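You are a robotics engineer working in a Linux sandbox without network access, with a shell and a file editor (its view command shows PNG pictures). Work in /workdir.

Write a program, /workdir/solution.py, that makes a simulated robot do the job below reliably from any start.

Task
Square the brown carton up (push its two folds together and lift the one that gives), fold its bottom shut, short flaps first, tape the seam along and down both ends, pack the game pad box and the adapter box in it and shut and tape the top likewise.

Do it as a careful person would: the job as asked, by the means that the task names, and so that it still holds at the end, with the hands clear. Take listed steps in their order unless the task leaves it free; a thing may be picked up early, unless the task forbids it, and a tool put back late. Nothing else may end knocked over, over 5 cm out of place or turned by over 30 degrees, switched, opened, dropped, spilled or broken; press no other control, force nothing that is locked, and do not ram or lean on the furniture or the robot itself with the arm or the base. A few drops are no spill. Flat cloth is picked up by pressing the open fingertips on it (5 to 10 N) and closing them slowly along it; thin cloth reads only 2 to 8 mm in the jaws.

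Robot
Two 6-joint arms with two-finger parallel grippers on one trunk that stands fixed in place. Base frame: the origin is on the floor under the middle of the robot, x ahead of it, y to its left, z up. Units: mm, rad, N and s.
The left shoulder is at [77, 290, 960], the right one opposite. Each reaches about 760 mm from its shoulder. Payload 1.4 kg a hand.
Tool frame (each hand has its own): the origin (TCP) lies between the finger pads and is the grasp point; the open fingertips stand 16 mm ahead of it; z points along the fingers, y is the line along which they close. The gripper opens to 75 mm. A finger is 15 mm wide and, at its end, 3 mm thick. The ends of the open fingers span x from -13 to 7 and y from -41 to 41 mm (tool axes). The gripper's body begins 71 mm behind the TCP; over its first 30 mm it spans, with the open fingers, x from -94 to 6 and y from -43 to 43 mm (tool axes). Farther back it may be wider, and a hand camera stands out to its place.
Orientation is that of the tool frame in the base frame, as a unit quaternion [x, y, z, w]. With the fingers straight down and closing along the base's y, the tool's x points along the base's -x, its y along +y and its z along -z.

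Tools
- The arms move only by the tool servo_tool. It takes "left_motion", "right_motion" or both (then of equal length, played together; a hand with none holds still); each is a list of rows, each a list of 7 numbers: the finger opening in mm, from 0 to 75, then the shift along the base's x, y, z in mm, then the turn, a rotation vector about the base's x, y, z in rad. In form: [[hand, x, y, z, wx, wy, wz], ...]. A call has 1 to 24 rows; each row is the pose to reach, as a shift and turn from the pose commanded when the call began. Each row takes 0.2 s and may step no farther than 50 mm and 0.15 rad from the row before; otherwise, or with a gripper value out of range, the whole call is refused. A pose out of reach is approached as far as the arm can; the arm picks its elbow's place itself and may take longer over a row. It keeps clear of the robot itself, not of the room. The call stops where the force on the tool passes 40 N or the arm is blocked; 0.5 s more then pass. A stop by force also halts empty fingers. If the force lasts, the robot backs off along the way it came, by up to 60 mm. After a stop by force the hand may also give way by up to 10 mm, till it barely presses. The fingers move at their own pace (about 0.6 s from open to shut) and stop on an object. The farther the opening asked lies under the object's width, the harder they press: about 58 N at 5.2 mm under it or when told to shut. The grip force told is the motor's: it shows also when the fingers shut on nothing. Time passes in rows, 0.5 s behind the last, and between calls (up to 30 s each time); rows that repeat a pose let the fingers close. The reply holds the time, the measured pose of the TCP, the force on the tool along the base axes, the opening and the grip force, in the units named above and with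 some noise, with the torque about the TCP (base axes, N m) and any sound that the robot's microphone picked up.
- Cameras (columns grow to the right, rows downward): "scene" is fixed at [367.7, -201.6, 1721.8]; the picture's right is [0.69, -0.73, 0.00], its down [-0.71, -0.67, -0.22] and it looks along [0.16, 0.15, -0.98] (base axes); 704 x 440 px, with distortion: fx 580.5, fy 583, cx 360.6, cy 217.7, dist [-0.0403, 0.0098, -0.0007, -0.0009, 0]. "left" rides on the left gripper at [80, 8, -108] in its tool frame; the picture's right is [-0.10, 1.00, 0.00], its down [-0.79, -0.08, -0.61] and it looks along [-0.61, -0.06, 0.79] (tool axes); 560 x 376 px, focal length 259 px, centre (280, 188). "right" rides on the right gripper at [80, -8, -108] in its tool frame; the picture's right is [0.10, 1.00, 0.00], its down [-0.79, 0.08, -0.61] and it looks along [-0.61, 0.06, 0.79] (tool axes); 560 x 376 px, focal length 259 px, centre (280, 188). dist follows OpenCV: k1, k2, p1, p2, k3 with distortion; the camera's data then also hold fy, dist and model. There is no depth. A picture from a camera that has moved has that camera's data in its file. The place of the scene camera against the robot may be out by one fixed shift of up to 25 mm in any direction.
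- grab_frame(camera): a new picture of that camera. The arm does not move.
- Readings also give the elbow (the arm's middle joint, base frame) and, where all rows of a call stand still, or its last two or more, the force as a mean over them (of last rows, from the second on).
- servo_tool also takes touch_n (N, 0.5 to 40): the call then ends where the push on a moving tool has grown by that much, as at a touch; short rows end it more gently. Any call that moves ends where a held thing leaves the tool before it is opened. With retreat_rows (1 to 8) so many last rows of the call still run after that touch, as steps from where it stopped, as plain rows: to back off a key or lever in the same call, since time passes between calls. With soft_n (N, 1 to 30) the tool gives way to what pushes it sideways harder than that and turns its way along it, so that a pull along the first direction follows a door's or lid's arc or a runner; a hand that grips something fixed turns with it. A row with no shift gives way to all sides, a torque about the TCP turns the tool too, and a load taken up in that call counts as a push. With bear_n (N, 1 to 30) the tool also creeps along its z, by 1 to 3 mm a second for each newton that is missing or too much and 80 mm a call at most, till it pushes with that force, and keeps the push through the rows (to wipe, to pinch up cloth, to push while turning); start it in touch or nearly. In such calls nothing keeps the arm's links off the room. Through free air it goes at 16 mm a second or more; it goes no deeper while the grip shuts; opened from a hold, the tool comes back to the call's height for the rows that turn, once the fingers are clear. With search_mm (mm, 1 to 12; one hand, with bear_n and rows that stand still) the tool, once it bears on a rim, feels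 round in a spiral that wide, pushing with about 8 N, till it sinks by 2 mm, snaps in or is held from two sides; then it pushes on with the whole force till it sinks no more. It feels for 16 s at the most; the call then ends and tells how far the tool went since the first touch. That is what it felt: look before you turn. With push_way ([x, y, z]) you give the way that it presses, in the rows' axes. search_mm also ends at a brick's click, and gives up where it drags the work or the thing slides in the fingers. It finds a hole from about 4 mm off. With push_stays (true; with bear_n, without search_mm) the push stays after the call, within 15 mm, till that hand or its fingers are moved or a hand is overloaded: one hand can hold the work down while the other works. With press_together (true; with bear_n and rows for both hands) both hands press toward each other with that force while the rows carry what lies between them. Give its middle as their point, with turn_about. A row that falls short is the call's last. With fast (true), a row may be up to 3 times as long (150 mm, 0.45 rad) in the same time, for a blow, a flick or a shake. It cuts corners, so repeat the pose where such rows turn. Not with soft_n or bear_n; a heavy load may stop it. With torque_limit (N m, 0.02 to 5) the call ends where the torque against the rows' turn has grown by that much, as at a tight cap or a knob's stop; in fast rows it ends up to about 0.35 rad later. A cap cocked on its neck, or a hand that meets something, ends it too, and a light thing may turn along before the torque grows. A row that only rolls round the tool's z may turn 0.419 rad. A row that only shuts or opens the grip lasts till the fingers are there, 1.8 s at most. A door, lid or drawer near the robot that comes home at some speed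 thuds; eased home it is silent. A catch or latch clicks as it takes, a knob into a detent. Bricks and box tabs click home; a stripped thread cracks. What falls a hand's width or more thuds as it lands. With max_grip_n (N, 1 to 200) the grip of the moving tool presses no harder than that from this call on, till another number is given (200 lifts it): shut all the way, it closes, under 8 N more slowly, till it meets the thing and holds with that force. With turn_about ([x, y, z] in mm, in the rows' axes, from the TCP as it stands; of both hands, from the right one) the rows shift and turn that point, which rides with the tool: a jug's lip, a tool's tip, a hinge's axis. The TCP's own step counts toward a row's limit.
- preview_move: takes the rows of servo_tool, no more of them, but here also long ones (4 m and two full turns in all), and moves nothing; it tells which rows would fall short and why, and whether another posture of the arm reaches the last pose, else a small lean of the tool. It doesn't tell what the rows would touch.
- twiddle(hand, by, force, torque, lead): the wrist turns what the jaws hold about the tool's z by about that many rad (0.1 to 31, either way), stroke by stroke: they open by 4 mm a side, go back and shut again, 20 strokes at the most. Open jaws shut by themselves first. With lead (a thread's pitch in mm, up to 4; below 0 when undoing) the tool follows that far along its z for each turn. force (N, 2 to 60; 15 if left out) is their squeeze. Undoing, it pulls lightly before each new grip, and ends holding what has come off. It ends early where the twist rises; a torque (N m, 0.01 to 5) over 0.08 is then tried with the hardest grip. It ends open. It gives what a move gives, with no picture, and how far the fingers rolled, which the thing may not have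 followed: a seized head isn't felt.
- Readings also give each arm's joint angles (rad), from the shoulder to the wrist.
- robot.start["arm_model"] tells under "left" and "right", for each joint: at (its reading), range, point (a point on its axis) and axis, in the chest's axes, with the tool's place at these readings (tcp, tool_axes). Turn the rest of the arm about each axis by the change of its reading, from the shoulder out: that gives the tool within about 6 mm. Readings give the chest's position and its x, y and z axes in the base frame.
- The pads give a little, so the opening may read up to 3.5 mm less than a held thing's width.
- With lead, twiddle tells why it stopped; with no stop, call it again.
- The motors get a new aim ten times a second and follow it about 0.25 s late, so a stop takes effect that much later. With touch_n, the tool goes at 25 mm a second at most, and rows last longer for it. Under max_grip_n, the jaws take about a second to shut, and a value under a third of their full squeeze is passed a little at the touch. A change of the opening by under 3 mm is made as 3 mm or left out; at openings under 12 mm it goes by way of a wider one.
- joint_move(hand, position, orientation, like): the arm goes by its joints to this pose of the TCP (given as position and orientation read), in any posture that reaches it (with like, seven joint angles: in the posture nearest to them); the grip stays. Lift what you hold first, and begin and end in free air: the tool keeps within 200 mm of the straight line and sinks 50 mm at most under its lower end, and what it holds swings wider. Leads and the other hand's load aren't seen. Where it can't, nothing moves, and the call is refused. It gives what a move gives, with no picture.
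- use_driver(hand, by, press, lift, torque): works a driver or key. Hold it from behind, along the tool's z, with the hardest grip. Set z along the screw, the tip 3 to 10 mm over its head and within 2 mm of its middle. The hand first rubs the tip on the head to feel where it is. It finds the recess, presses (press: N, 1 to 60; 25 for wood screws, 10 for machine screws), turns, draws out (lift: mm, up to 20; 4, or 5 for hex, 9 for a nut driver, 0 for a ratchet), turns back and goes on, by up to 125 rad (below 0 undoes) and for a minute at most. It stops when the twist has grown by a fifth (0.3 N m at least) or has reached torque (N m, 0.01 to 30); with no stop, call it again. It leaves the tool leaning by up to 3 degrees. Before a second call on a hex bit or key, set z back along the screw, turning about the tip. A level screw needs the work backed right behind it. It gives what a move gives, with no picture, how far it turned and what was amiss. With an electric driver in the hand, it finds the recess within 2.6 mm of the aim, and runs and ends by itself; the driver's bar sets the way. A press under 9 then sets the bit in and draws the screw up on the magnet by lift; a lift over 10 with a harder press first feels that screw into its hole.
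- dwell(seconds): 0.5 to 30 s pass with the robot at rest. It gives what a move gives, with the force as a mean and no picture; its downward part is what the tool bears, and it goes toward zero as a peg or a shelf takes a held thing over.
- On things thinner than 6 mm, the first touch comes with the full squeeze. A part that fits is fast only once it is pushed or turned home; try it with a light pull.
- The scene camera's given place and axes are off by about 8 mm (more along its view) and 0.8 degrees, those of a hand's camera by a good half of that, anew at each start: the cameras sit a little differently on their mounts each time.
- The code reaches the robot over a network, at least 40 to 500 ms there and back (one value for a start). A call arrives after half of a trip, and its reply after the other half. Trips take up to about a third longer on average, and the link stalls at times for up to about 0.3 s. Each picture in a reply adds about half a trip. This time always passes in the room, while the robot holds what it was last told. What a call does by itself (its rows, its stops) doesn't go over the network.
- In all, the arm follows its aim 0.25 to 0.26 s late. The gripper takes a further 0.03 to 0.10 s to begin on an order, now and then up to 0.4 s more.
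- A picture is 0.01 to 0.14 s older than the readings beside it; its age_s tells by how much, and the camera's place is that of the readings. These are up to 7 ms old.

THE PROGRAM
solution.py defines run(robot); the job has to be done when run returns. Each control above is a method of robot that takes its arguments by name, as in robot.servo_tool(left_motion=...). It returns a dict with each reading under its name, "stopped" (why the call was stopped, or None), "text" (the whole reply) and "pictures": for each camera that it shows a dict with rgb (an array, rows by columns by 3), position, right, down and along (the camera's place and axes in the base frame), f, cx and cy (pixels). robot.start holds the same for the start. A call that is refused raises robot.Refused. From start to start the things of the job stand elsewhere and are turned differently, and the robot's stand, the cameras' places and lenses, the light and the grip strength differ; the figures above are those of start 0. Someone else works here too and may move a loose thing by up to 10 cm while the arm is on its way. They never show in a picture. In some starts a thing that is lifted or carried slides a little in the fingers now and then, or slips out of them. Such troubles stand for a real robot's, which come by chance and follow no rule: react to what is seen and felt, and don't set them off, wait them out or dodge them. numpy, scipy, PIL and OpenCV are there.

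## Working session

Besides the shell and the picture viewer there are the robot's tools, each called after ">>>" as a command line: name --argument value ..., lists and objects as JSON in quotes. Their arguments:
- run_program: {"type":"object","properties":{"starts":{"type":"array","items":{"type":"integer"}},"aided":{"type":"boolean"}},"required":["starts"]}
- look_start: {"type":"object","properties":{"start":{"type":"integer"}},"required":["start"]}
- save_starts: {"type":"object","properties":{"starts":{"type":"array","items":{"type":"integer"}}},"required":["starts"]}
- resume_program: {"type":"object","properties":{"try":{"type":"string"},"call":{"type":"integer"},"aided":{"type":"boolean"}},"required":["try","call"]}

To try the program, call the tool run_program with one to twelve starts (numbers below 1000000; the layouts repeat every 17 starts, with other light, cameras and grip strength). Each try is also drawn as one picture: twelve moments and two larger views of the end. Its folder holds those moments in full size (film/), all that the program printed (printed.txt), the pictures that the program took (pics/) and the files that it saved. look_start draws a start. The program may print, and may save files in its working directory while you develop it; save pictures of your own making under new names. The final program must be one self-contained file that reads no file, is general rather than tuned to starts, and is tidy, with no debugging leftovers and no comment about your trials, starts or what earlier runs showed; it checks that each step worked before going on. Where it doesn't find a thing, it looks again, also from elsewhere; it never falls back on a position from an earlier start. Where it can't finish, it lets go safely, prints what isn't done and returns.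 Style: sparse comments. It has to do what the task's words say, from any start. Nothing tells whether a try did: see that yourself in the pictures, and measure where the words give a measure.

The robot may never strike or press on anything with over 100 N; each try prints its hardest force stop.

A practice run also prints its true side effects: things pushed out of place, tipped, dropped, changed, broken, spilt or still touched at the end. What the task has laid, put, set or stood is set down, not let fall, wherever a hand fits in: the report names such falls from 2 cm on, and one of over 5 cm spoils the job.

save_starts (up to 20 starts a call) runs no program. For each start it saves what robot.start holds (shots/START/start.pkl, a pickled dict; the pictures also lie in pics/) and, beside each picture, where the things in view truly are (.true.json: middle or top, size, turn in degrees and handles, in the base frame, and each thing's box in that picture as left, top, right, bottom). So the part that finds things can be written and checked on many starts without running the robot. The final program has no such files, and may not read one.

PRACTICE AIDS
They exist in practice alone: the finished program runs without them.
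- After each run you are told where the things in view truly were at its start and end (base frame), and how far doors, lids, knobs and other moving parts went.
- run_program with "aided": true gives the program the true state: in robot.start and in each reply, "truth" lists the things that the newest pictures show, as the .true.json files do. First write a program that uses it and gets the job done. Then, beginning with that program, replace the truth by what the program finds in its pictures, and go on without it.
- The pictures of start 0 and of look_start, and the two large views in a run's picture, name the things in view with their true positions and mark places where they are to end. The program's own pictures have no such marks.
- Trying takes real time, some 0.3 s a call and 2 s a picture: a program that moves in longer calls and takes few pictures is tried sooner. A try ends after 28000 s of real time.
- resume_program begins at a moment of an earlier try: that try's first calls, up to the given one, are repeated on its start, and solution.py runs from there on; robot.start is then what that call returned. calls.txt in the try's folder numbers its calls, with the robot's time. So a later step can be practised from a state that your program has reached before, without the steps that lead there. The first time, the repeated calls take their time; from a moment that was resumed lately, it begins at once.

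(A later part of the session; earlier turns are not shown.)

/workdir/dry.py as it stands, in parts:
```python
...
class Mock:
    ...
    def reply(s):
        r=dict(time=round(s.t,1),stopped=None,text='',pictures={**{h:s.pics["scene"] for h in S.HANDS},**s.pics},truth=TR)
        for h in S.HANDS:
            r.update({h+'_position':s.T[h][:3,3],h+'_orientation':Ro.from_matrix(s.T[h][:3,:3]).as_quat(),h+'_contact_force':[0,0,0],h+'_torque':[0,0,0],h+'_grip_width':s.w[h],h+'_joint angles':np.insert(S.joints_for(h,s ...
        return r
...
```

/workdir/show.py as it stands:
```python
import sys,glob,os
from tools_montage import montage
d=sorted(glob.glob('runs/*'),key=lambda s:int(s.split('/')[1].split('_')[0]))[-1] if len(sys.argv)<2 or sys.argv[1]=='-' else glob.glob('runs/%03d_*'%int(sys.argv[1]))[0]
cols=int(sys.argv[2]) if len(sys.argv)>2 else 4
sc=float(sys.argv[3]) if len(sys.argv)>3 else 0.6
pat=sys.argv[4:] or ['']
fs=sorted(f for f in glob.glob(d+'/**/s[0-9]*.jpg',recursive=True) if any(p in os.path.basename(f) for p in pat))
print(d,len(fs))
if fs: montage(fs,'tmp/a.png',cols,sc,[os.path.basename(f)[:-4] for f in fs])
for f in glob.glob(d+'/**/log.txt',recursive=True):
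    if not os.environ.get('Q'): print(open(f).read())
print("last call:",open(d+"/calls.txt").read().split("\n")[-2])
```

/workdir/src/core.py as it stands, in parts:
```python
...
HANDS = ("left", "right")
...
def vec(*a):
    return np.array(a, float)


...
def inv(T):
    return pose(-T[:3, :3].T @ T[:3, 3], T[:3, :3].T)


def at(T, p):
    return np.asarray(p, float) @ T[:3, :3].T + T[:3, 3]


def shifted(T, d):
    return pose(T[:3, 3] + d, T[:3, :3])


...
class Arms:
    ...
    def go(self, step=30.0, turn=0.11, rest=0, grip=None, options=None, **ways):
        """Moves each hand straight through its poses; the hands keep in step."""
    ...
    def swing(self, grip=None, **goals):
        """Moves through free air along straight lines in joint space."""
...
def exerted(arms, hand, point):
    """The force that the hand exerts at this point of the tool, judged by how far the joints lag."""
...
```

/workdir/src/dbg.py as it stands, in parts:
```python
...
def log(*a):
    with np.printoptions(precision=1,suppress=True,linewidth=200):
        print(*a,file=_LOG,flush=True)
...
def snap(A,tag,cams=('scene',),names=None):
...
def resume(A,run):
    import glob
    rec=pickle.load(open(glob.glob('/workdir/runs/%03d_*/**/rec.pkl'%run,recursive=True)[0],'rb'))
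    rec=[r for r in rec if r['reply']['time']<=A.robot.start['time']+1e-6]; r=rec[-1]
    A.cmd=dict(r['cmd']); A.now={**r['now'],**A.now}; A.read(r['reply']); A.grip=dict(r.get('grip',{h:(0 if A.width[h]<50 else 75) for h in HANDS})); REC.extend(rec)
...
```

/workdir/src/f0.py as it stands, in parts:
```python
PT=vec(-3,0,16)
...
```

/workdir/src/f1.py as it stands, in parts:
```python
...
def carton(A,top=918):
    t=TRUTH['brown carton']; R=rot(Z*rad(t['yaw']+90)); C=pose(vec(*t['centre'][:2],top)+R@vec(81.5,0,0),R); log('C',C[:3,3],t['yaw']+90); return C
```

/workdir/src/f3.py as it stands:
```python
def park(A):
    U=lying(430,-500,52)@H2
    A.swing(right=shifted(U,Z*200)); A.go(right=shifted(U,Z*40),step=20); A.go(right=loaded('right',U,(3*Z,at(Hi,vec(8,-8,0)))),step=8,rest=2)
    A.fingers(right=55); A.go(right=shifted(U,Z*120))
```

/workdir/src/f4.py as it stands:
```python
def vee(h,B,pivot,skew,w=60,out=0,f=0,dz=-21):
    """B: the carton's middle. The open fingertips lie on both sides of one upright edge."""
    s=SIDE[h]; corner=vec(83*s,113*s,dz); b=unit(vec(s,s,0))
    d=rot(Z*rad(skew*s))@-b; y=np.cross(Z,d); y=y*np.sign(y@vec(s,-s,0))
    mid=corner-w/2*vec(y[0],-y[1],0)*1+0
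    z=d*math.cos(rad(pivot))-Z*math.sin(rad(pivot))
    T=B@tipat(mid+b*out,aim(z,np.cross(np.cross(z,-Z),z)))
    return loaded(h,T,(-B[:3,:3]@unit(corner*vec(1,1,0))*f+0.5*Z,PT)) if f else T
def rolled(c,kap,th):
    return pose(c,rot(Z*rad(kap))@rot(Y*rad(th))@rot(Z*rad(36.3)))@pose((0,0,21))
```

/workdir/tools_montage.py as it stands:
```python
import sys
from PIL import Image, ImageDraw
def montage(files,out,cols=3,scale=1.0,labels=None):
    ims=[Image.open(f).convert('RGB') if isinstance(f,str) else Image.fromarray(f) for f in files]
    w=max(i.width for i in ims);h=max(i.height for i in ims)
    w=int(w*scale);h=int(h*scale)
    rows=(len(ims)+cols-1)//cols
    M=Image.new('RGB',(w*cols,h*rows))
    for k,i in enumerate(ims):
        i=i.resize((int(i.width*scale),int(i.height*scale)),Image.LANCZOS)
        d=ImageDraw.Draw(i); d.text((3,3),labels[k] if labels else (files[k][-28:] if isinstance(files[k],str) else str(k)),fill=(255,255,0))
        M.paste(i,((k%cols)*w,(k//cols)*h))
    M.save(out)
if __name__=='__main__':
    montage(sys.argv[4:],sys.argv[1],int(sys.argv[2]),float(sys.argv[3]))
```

```bash
cd /workdir; cat > src/e19.py <<'E'
def run(robot):
    A=Arms(robot); resume(A,39); snap(A,'s'); C=carton(A)
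    c0=C[:3,3]-Z*(47+21); k0=math.degrees(math.atan2(C[1,0],C[0,0]))-36.3; c1=vec(400,-70,0)
    def V(c,k,th,pl,pr,**kw):
        B=rolled(c,k,th); return dict(left=vee('left',B,pl,16,68,**kw),right=vee('right',B,pr,16,68,**kw))
    def way(L): return {h:[v[h] for v in L] for h in HANDS}
    def rep(tag,c,k,th):
        B=rolled(c,k,th); log(tag,*[np.r_[at(inv(B),at(A.now[h],PT)),exerted(A,h,PT)@B[:3,:3]] for h in HANDS],A.reply['stopped'] or ''); snap(A,tag)
    A.go(left=shifted(A.cmd['left'],vec(-20,60,70)),right=shifted(A.cmd['right'],vec(0,-60,60)))
    A.swing(grip={'left':68,'right':68},**V(c0+Z*90,k0,0,35,38,out=60))
    A.go(**way([V(c0,k0,0,35,38,out=35),V(c0,k0,0,35,38,out=6)]),step=10,rest=1)
    A.go(**way([V(c0,k0,0,35,38,f=1),V(c0,k0,0,35,38,f=6)]),step=2,rest=2); rep('grip',c0,k0,0)
    plan=[(0,10,900,30,32),(30,10,925,22,20),(60,10,932,0,0),(90,5,930,-20,-22),(120,0,915,-25,-25),(150,-8,890,-30,-30),(180,-10,835,-38,-40),(180,-10,812,-38,-40)]
    last=(0,k0,c0[2],35,38); lc=c0*vec(1,1,0)
    for p in plan:
        L=[]
        for t in np.linspace(0,1,7)[1:]:
            th,k,z,pl,pr=vec(*last)*(1-t)+vec(*p)*t; c=lc*(1-t)+c1*t+Z*z; L.append(V(c,k,th,pl,pr,f=6))
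        A.go(**way(L),step=10,turn=0.07,rest=1); rep('th%d'%th,c,k,th); last=p; lc=c1
    A.go(**way([V(c,k,th,pl,pr,f=1),V(c,k,th,pl,pr,out=10),V(c+Z*30,k,th,pl,pr,out=50)]),step=5); snap(A,'free')
E
./mk.sh src/core.py src/dbg.py src/gun0.py src/f0.py src/f1.py src/f2.py src/f3.py src/f4.py src/e19.py; CEN=[329,-157,871] YAW=-43 python3 dry.py 39 205
```

```text
call 1 right margin -0.33 row 4/4 [ 489. -275. 1012.] [ 0.02  0.81  0.52  1.86  1.23 -1.73] ['go:176', 'run:386']
call 2 right margin -0.20 row 1/6 [ 484. -278. 1005.] [-0.02  0.71  0.74  1.73  1.13 -1.71] ['swing:188', 'run:387']
dry run done: 13 calls, t=375
```

```bash
cd /workdir; sed -i "s/right=shifted(A.cmd\['right'\],vec(0,-60,60)))/right=shifted(A.cmd['right'],vec(-20,-60,0)))/" src/e19.py; ./mk.sh src/core.py src/dbg.py src/gun0.py src/f0.py src/f1.py src/f2.py src/f3.py src/f4.py src/e19.py; CEN=[329,-157,871] YAW=-43 python3 dry.py 39 205
```

```text
call 1 right margin 0.08 row 1/4 [ 484. -230.  952.] [ 0.13  0.65  1.05  1.46  1.22 -1.62] ['go:176', 'run:386']
dry run done: 13 calls, t=375
```

>>> resume_program --try "039_start15" --call 205 --aided true

```text
start 15: the program ran to its end; ended at 377 s after 24 calls; force stops 0; side effects: none; picture: runs/048_start15/film.png
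truly, at the start (base frame, mm): brown carton middle [440.0, -85.0, 742.0], turned -90.0 degrees; game pad box middle [450.0, 125.0, 760.0], turned -90.0 degrees; brown carton inside top [395.0, -85.0, 823.0], turned -90.0 degrees; adapter box middle [450.0, 220.0, 765.0], turned -90.0 degrees; red tape gun middle [460.0, -494.0, 769.0], turned 0.0 degrees; brown carton right bottom flap middle [353.0, -275.0, 745.0], turned to -0.0 degrees (shut 90.0, open 0.0); brown carton back bottom flap middle [349.0, -245.0, 751.0], turned to 0.0 degrees (shut 90.0, open 0.0); brown carton left bottom flap middle [353.0, -55.0, 748.0], turned to 0.0 degrees (shut 90.0, open 0.0); brown carton left wall middle [440.0, -55.0, 748.0], turned to 2.0 degrees (shut 90.0, open 0.0); brown carton front bottom flap middle [349.0, -85.0, 742.0], turned to 0.0 degrees (shut 90.0, open 0.0); brown carton back wall middle [440.0, -245.0, 751.0], turned to 178.0 degrees (shut 90.0, open 0.0); brown carton left top flap middle [527.0, -55.0, 748.0], turned to 0.0 degrees (shut 90.0, open 0.0); brown carton front top flap middle [531.0, -85.0, 742.0], turned to 0.0 degrees (shut 90.0, open 0.0); brown carton back top flap middle [531.0, -245.0, 751.0], turned to 0.0 degrees (shut 90.0, open 0.0)
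truly, at the end (base frame, mm): brown carton middle [452.0, -125.0, 792.0], turned -138.0 degrees; game pad box middle [450.0, 125.0, 760.0], turned -90.0 degrees; brown carton inside top [397.0, -65.0, 748.0], turned -138.0 degrees; adapter box middle [450.0, 220.0, 765.0], turned -90.0 degrees; brown carton left top flap middle [478.0, 8.0, 880.0], turned to 1.1 degrees (shut 90.0, open 0.0); brown carton left wall middle [478.0, 8.0, 792.0], turned to 87.7 degrees (shut 90.0, open 0.0); brown carton right top flap middle [312.0, -142.0, 880.0], turned to 0.0 degrees (shut 90.0, open 0.0); brown carton front top flap middle [452.0, -125.0, 884.0], turned to 0.6 degrees (shut 90.0, open 0.0); brown carton right wall middle [312.0, -141.0, 792.0], turned to 87.7 degrees (shut 90.0, open 0.0); brown carton back top flap middle [338.0, -8.0, 884.0], turned to 0.5 degrees (shut 90.0, open 0.0); brown carton back wall middle [338.0, -8.0, 792.0], turned to 92.3 degrees (shut 90.0, open 0.0); brown carton left bottom flap middle [449.0, -20.0, 746.0], turned to 90.0 degrees (shut 90.0, open 0.0); brown carton right bottom flap middle [341.0, -113.0, 746.0], turned to 90.0 degrees (shut 90.0, open 0.0); brown carton front bottom flap middle [425.0, -95.0, 742.0], turned to 90.2 degrees (shut 90.0, open 0.0); brown carton back bottom flap middle [365.0, -38.0, 742.0], turned to 90.2 degrees (shut 90.0, open 0.0); red tape gun middle [433.0, -503.0, 769.0], turned 51.0 degrees
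truly, parts that move: brown carton right bottom flap turns from 90 (shut) to 0 (open) degrees: -0 at the start, -0 to 92 on the way, 90 at the end; brown carton back bottom flap turns from 90 (shut) to 0 (open) degrees: 0 at the start, 0 to 90.3 on the way, 90.2 at the end; brown carton left bottom flap turns from 90 (shut) to 0 (open) degrees: 0 at the start, 0 to 90.3 on the way, 90 at the end; brown carton left wall turns from 90 (shut) to 0 (open) degrees: 2 at the start, 2 to 87.8 on the way, 87.7 at the end; brown carton front bottom flap turns from 90 (shut) to 0 (open) degrees: 0 at the start, 0 to 90.3 on the way, 90.2 at the end; brown carton back wall turns from 90 (shut) to 0 (open) degrees: 178 at the start, 92.2 to 178 on the way, 92.3 at the end; brown carton left top flap turns from 90 (shut) to 0 (open) degrees: 0 at the start, 0 to 1.1 on the way, 1.1 at the end; brown carton front top flap turns from 90 (shut) to 0 (open) degrees: 0 at the start, 0 to 1.7 on the way, 0.6 at the end
```

```bash
cd /workdir; python3 show.py - 4 0.6
```

```text
runs/048_start15 11
   s bB=90.3 fB=90.3 fT=1.7 lB=90.3 lW=87.8 rB=92 rW=87.8 ncarton[329, -157, 871] y-43.0 t90
C [384.6 -97.4 918. ] 47.0
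grip [ 55.8  92.8 -17.   -4.1  -5.1  -0.3] [-66.  -82.2 -20.6   3.2   4.7   0.6] 
   grip bB=90.3 fB=90.2 lB=90.3 lW=87.8 rB=92 rW=87.8 ncarton[328, -158, 871] y-41.0 t90
th0 [ 51.1  93.  -16.4  -2.9  -3.7   0.6] [-69.2 -81.  -26.    2.8   4.5   2. ] 
   th0 bB=90.3 fB=90.2 lB=90.3 lW=87.8 rB=92 rW=87.8 ncarton[338, -132, 907] y-42.0 t83
th30 [ 53.1  93.9 -17.4  -3.6  -3.1   0.3] [-67.3 -75.4 -22.4   2.4   3.7   1. ] 
   th30 bB=90.3 fB=90.2 lB=90.2 lW=87.8 rB=92 rW=87.8 ncarton[349, -126, 968] y-43.0 t107
th60 [ 46.2  95.9 -19.5  -1.7  -1.5   0.4] [-63.5 -74.3 -22.7   0.2   2.7   0.6] 
   th60 bB=90.3 fB=90.2 lB=90 lW=87.8 rB=91.7 rW=87.8 ncarton[372, -121, 998] y-48.0 t127
th90 [ 45.9  96.7 -28.1  -2.2  -3.9   1.1] [-61.7 -80.6 -23.6   0.2   3.2  -1.2] 
   th90 bB=90.3 fB=90.2 lB=90 lW=87.8 rB=90.9 rW=87.8 ncarton[399, -117, 1000] y-70.0 t136
th120 [ 44.3  97.1 -27.9  -1.6  -3.7   0.4] [-60.9 -84.6 -20.2   0.7   3.8  -1.9] 
   th120 bB=90.3 fB=90.2 lB=90 lW=87.8 rB=90.1 rW=87.8 ncarton[431, -119, 973] y-103.0 t129
th150 [ 44.4  98.8 -30.1  -1.8  -4.8   0.6] [-59.8 -87.6 -20.3   1.5   5.1  -1.1] 
   th150 bB=90.3 fB=90.2 lB=90 lW=87.7 rB=90 rW=87.7 ncarton[446, -126, 923] y-132.0 t111
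th180 [ 46.5 101.8 -31.6  -2.6  -6.1   1.2] [-59.8 -87.1 -19.8   1.8   5.   -1.2] 
   th180 bB=90.3 fB=90.2 lB=90 lW=87.7 rB=90 rW=87.7 ncarton[454, -127, 835] y-142.0 t91
th180 [ 45.7 102.  -32.9  -2.8  -6.1   1.4] [-60.1 -87.1 -22.1   2.3   5.4  -0.5] 
   th180 bB=90.3 fB=90.2 lB=90 lW=87.7 rB=90 rW=87.7 ncarton[454, -127, 813] y-142.0 t90
   free bB=90.2 fB=90.2 lB=90 lW=87.7 rB=90 rW=87.7 ncarton[452, -125, 792] y-138.0 t90

last call: 229 376.9 s grab_frame
```

View /workdir/tmp/a.png

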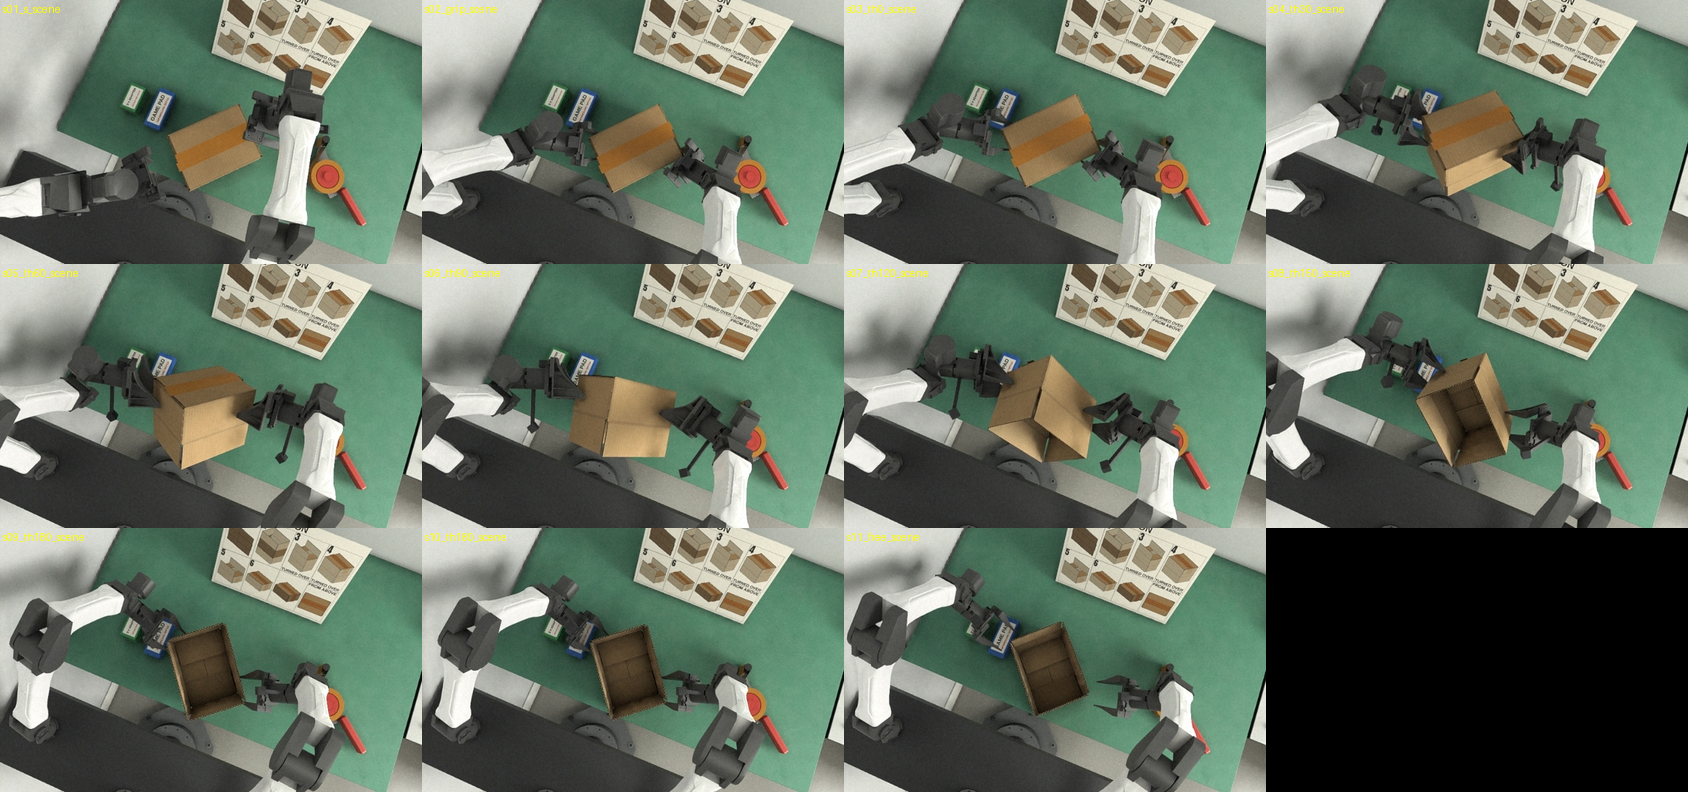

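```bash
cd /workdir; ls; ls src; wc -l src/*
```

```text
__pycache__
dry.py
mk.sh
mklib.sh
pics
runs
shots
show.py
solution.py
src
start0
tmp
tools_montage.py
c1.py
core.py
dbg.py
e1.py
e10.py
e11.py
e12.py
e13.py
e14.py
e15.py
e16.py
e17.py
e18.py
e19.py
e2.py
e3.py
e4.py
e5.py
e6.py
e7.py
e8.py
e9.py
f0.py
f1.py
f2.py
f3.py
f4.py
gun0.py
see.py
vis0.py
   24 src/c1.py
  218 src/core.py
   48 src/dbg.py
   41 src/e1.py
   27 src/e10.py
   18 src/e11.py
   14 src/e12.py
   12 src/e13.py
    8 src/e14.py
   16 src/e15.py
   20 src/e16.py
    5 src/e17.py
   23 src/e18.py
   20 src/e19.py
   56 src/e2.py
   17 src/e3.py
   40 src/e4.py
   25 src/e5.py
   31 src/e6.py
   21 src/e7.py
   29 src/e8.py
   24 src/e9.py
   17 src/f0.py
   12 src/f1.py
   41 src/f2.py
    4 src/f3.py
   10 src/f4.py
   27 src/gun0.py
  160 src/see.py
    8 src/vis0.py
 1016 total
```

```bash
cd /workdir; cat src/core.py src/dbg.py
```

```text
import math

import cv2
import numpy as np
from scipy.optimize import least_squares
from scipy.spatial.transform import Rotation

HANDS = ("left", "right")
SIDE = {"left": 1.0, "right": -1.0}
X, Y, Z = np.eye(3)
rad = math.radians


class Failed(Exception):
    pass


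# ---------------------------------------------------------------- geometry

def vec(*a):
    return np.array(a, float)


def unit(v):
    v = np.asarray(v, float)
    return v / np.linalg.norm(v)


def rot(v):
    return cv2.Rodrigues(np.asarray(v, float))[0]


def rotvec(R):
    return Rotation.from_matrix(R).as_rotvec()


def pose(p=(0, 0, 0), R=np.eye(3)):
    T = np.eye(4)
    T[:3, :3], T[:3, 3] = R, p
    return T


def inv(T):
    return pose(-T[:3, :3].T @ T[:3, 3], T[:3, :3].T)


def at(T, p):
    return np.asarray(p, float) @ T[:3, :3].T + T[:3, 3]


def shifted(T, d):
    return pose(T[:3, 3] + d, T[:3, :3])


def turned(T, w, about):
    R = rot(w)
    return pose(R @ (T[:3, 3] - about) + about, R @ T[:3, :3])


def aim(z, x):
    """Tool axes with the fingers along z and the camera's side toward x."""
    z = unit(z)
    x = unit(np.asarray(x, float) - z * np.dot(x, z))
    return np.c_[x, np.cross(z, x), z]


def blend(A, B, t):
    w = rotvec(B[:3, :3] @ A[:3, :3].T)
    return pose(A[:3, 3] + t * (B[:3, 3] - A[:3, 3]), rot(w * t) @ A[:3, :3])


def gap(A, B):
    return np.linalg.norm(A[:3, 3] - B[:3, 3]), np.linalg.norm(rotvec(A[:3, :3] @ B[:3, :3].T))


def wrap(a, period=2 * math.pi):
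    return (a + period / 2) % period - period / 2


# ---------------------------------------------------------------- arm model

UPPER, FORE, FORE_BEND, WRIST, TOOL = 264.0, 252.3, 0.2401, 74.0, vec(43.8, 0, 166.4)
LOW = vec(-2.583, -1.536, 0.035, -1.536, 0.035, -2.059)
HIGH = vec(3.019, 2.059, 3.054, 1.536, 3.107, 2.059)


def joints_for(hand, T):
    """Joint angles and the room left to the nearest limit (negative: out of reach)."""
    s, R = SIDE[hand], T[:3, :3]
    w = T[:3, 3] - R @ TOOL - vec(60, 300 * s, 960)
    yaw = math.atan2(w[1], w[0])
    out, side = vec(math.cos(yaw), math.sin(yaw), 0), vec(-math.sin(yaw), math.cos(yaw), 0)
    pitch = math.atan2(R[:, 2] @ out, R[2, 2]) % (2 * math.pi)
    swing = math.asin(np.clip(R[:, 2] @ side, -1, 1))
    r, h = w @ out - 20 - WRIST * math.sin(pitch), w[2] - WRIST * math.cos(pitch)
    c = (r * r + h * h - UPPER ** 2 - FORE ** 2) / (2 * UPPER * FORE)
    bend = math.acos(np.clip(c, -1, 1))
    q2 = math.atan2(r, h) - math.atan2(FORE * math.sin(bend), UPPER + FORE * math.cos(bend))
    q3 = bend + FORE_BEND
    x0 = out * math.cos(pitch) - Z * math.sin(pitch)
    roll = math.atan2(np.cross(x0, R[:, 0]) @ R[:, 2], x0 @ R[:, 0])
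    q = vec(-s * yaw, q2, q3, pitch - q2 - q3, math.pi / 2 + s * swing, -s * roll)
    return q, min((q - LOW).min(), (HIGH - q).min(), (0.97 - c) * 2)


def links_for(hand, q):
    """Shoulder, elbow, wrist and wrist centre, and the tool's pose."""
    s = SIDE[hand]
    yaw = -s * q[0]
    out, side = vec(math.cos(yaw), math.sin(yaw), 0), vec(-math.sin(yaw), math.cos(yaw), 0)
    pts = [vec(60, 300 * s, 960) + 20 * out]
    pitch = q[1] + q[2] + q[3]
    for length, a in ((UPPER, q[1]), (FORE, q[1] + q[2] - FORE_BEND), (WRIST, pitch)):
        pts.append(pts[-1] + length * (out * math.sin(a) + Z * math.cos(a)))
    swing = s * (q[4] - math.pi / 2)
    z = (out * math.sin(pitch) + Z * math.cos(pitch)) * math.cos(swing) + side * math.sin(swing)
    R = aim(z, rot(-s * q[5] * z) @ (out * math.cos(pitch) - Z * math.sin(pitch)))
    return np.array(pts), pose(pts[-1] + R @ TOOL, R)


# ---------------------------------------------------------------- motion

class Arms:
    def __init__(self, robot):
        self.robot = robot
        self.now, self.force, self.width, self.q, self.heard = {}, {}, {}, {}, []
        self.read(robot.start)
        self.cmd = dict(self.now)
        self.grip = {h: 75.0 for h in HANDS}

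    def read(self, reply):
        self.reply = reply
        for line in reply.get("text", "").split("\n"):
            if line.startswith("heard:"):
                self.heard += line[6:].replace(",", " ").split()
        for h in HANDS:
            if h + "_position" in reply:
                self.now[h] = pose(reply[h + "_position"], Rotation.from_quat(reply[h + "_orientation"]).as_matrix())
                self.force[h] = np.array(reply.get(h + "_mean force", reply[h + "_contact_force"]), float)
                self.width[h] = reply[h + "_grip_width"]
                self.q[h] = np.delete(reply[h + "_joint angles"], 2)
        return reply

    def play(self, tracks, grip=None, **options):
        """Runs through lists of poses, one a row. Returns why it stopped, if it did."""
        self.grip.update(grip or {})
        n = max(len(t) for t in tracks.values())
        tracks = {h: list(t) + [t[-1]] * (n - len(t)) for h, t in tracks.items()}
        for i in range(0, n, 24):
            rows = {}
            for h, track in tracks.items():
                A = self.cmd[h]
                rows[h + "_motion"] = [
                    [float(self.grip[h]), *map(float, T[:3, 3] - A[:3, 3]), *map(float, rotvec(T[:3, :3] @ A[:3, :3].T))]
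                    for T in track[i:i + 24]]
            reply = self.read(self.robot.servo_tool(**rows, **options))
            stopped = reply["stopped"] or ("out of reach" if "out of reach" in reply["text"] else None)
            if stopped:
                self.cmd = dict(self.now)
                return stopped
            for h, track in tracks.items():
                self.cmd[h] = track[i:i + 24][-1]
        return None

    def go(self, step=30.0, turn=0.11, rest=0, grip=None, options=None, **ways):
        """Moves each hand straight through its poses; the hands keep in step."""
        ways = {h: [self.cmd[h]] + (list(w) if isinstance(w, list) else [w]) for h, w in ways.items()}
        legs = max(len(w) for w in ways.values())
        ways = {h: w + [w[-1]] * (legs - len(w)) for h, w in ways.items()}
        tracks = {h: [] for h in ways}
        for k in range(1, legs):
            gaps = [gap(w[k - 1], w[k]) for w in ways.values()]
            n = max(1, math.ceil(max(max(d / step, a / turn) for d, a in gaps)))
            for h, w in ways.items():
                tracks[h] += [blend(w[k - 1], w[k], (i + 1) / n) for i in range(n)]
        return self.play({h: t + [t[-1]] * rest for h, t in tracks.items()}, grip, **(options or {}))

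    def fingers(self, rest=3, options=None, **widths):
        return self.play({h: [self.cmd[h]] * rest for h in widths}, widths, **(options or {}))

    def swing(self, grip=None, **goals):
        """Moves through free air along straight lines in joint space."""
        ends = {h: (joints_for(h, self.cmd[h])[0], joints_for(h, T)[0]) for h, T in goals.items()}
        ways = {h: [links_for(h, a + (b - a) * t)[1] for t in np.linspace(0, 1, 41)] for h, (a, b) in ends.items()}
        worst = max(max(d / 42, a / 0.12) for w in ways.values() for d, a in map(gap, w, w[1:]))
        n = max(1, math.ceil(worst * 40))
        tracks = {h: [links_for(h, a + (b - a) * (i + 1) / n)[1] for i in range(n)] for h, (a, b) in ends.items()}
        return self.play(tracks, grip)


def jacobian(hand, q):
    T = links_for(hand, q)[1]
    J = np.zeros((6, 6))
    for i in range(6):
        U = links_for(hand, q + 1e-4 * np.eye(6)[i])[1]
        J[:, i] = np.r_[(U[:3, 3] - T[:3, 3]) / 1000, rotvec(U[:3, :3] @ T[:3, :3].T)] / 1e-4
    return J


STIFF = vec(80, 80, 80, 10, 10, 10)


def loaded(hand, T, *loads):
    """The command under which the soft arm rests at T while it exerts these forces at these points of the tool."""
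    q = joints_for(hand, T)[0]
    wrench = sum(np.r_[f, np.cross(T[:3, :3] @ np.asarray(p, float) / 1000, f)] for f, p in loads)
    return links_for(hand, q + jacobian(hand, q).T @ wrench / STIFF)[1]


def exerted(arms, hand, point):
    """The force that the hand exerts at this point of the tool, judged by how far the joints lag."""
    q = joints_for(hand, arms.now[hand])[0]
    J = jacobian(hand, q)
    arm = arms.now[hand][:3, :3] @ np.asarray(point, float) / 1000
    lever = J[:3] + np.cross(J[3:].T, arm).T
    weight = vec(1, 1, 1, 4, 4, 4)
    torque = (joints_for(hand, arms.cmd[hand])[0] - q) * STIFF
    return np.linalg.lstsq(lever.T * weight[:, None], torque * weight, rcond=None)[0]

# ---- development only
import os, json, pickle
_LOG=open('log.txt','a')
def log(*a):
    with np.printoptions(precision=1,suppress=True,linewidth=200):
        print(*a,file=_LOG,flush=True)
def st(A,tag='',hands=HANDS):
    for h in hands:
        d=A.now[h][:3,3]-A.cmd[h][:3,3]; w=np.degrees(rotvec(A.now[h][:3,:3]@A.cmd[h][:3,:3].T))
        log(f"{tag} t={A.reply.get('time')} {h[0]}",A.now[h][:3,3],'err',d,np.round(w).astype(int),'F',A.force[h],'w',A.width[h],(A.reply.get('stopped') or '')[:70],*[f'{k}={v}' for k,v in A.reply.items() if 'sound' in k or 'hear' in k])
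TRUTH={}
_N=[0]
def snap(A,tag,cams=('scene',),names=None):
    allseen={}
    for c in cams:
        r=A.robot.grab_frame(camera=c)
        _N[0]+=1
        cv2.imwrite(f's{_N[0]:02d}_{tag}_{c}.jpg',r['pictures'][c]['rgb'][:,:,::-1] if c=='scene' else r['pictures'][c]['rgb'][::-1,::-1,::-1])
        seen={t['name']:t for t in r.get('truth',[])}
        TRUTH.update(seen)
        allseen.update(seen)
    sh=lambda n:n.replace('brown carton ','').replace(' flap','').replace('bottom','B').replace('top','T').replace(' ','').replace('front','f').replace('back','b').replace('left','l').replace('right','r').replace('wall','W')
    log('  ',tag,' '.join(sh(n)+'=%g'%t['now'] for n,t in sorted(allseen.items()) if 'now' in t and abs(t['now'])>1.5 and not (n.endswith('back wall') and any(k.endswith(('left wall','right wall')) for k in allseen))),
        *[f"{sh(n)[-7:]}{[round(v) for v in t.get('centre',t.get('top'))]} y{t.get('yaw')} t{t.get('tilt')}" for n,t in allseen.items() if n in (names or ('brown carton',))])
    return r
def reach(h,Ts,tag=''):
    m=[joints_for(h,T)[1] for T in Ts]
    if min(m)<0.03: log('REACH',tag,h,np.round(m,2).tolist())
REC=[]
_play=Arms.play
def _rec_play(self,*a,**k):
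    r=_play(self,*a,**k)
    REC.append(dict(grip=dict(self.grip),cmd=dict(self.cmd),now=dict(self.now),q=dict(self.q),reply={k:v for k,v in self.reply.items() if k not in('pictures','truth')}))
    pickle.dump(REC,open('rec.pkl','wb'))
    return r
Arms.play=_rec_play
def resume(A,run):
    import glob
    rec=pickle.load(open(glob.glob('/workdir/runs/%03d_*/**/rec.pkl'%run,recursive=True)[0],'rb'))
    rec=[r for r in rec if r['reply']['time']<=A.robot.start['time']+1e-6]; r=rec[-1]
    A.cmd=dict(r['cmd']); A.now={**r['now'],**A.now}; A.read(r['reply']); A.grip=dict(r.get('grip',{h:(0 if A.width[h]<50 else 75) for h in HANDS})); REC.extend(rec)
_read=Arms.read
def _log_read(self,reply):
    extra=[l.replace('approached as far as the arm can','')[:170] for l in reply.get('text','').split('\n') if l and not l.startswith(('stops so far','time','left_','right_','chest','left joints','right joints','stopped: None','truth'))]
    if extra and hasattr(self,'cmd') and reply.get('time')!=self.robot.start['time']: log('   TEXT',extra)
    return _read(self,reply)
Arms.read=_log_read
```

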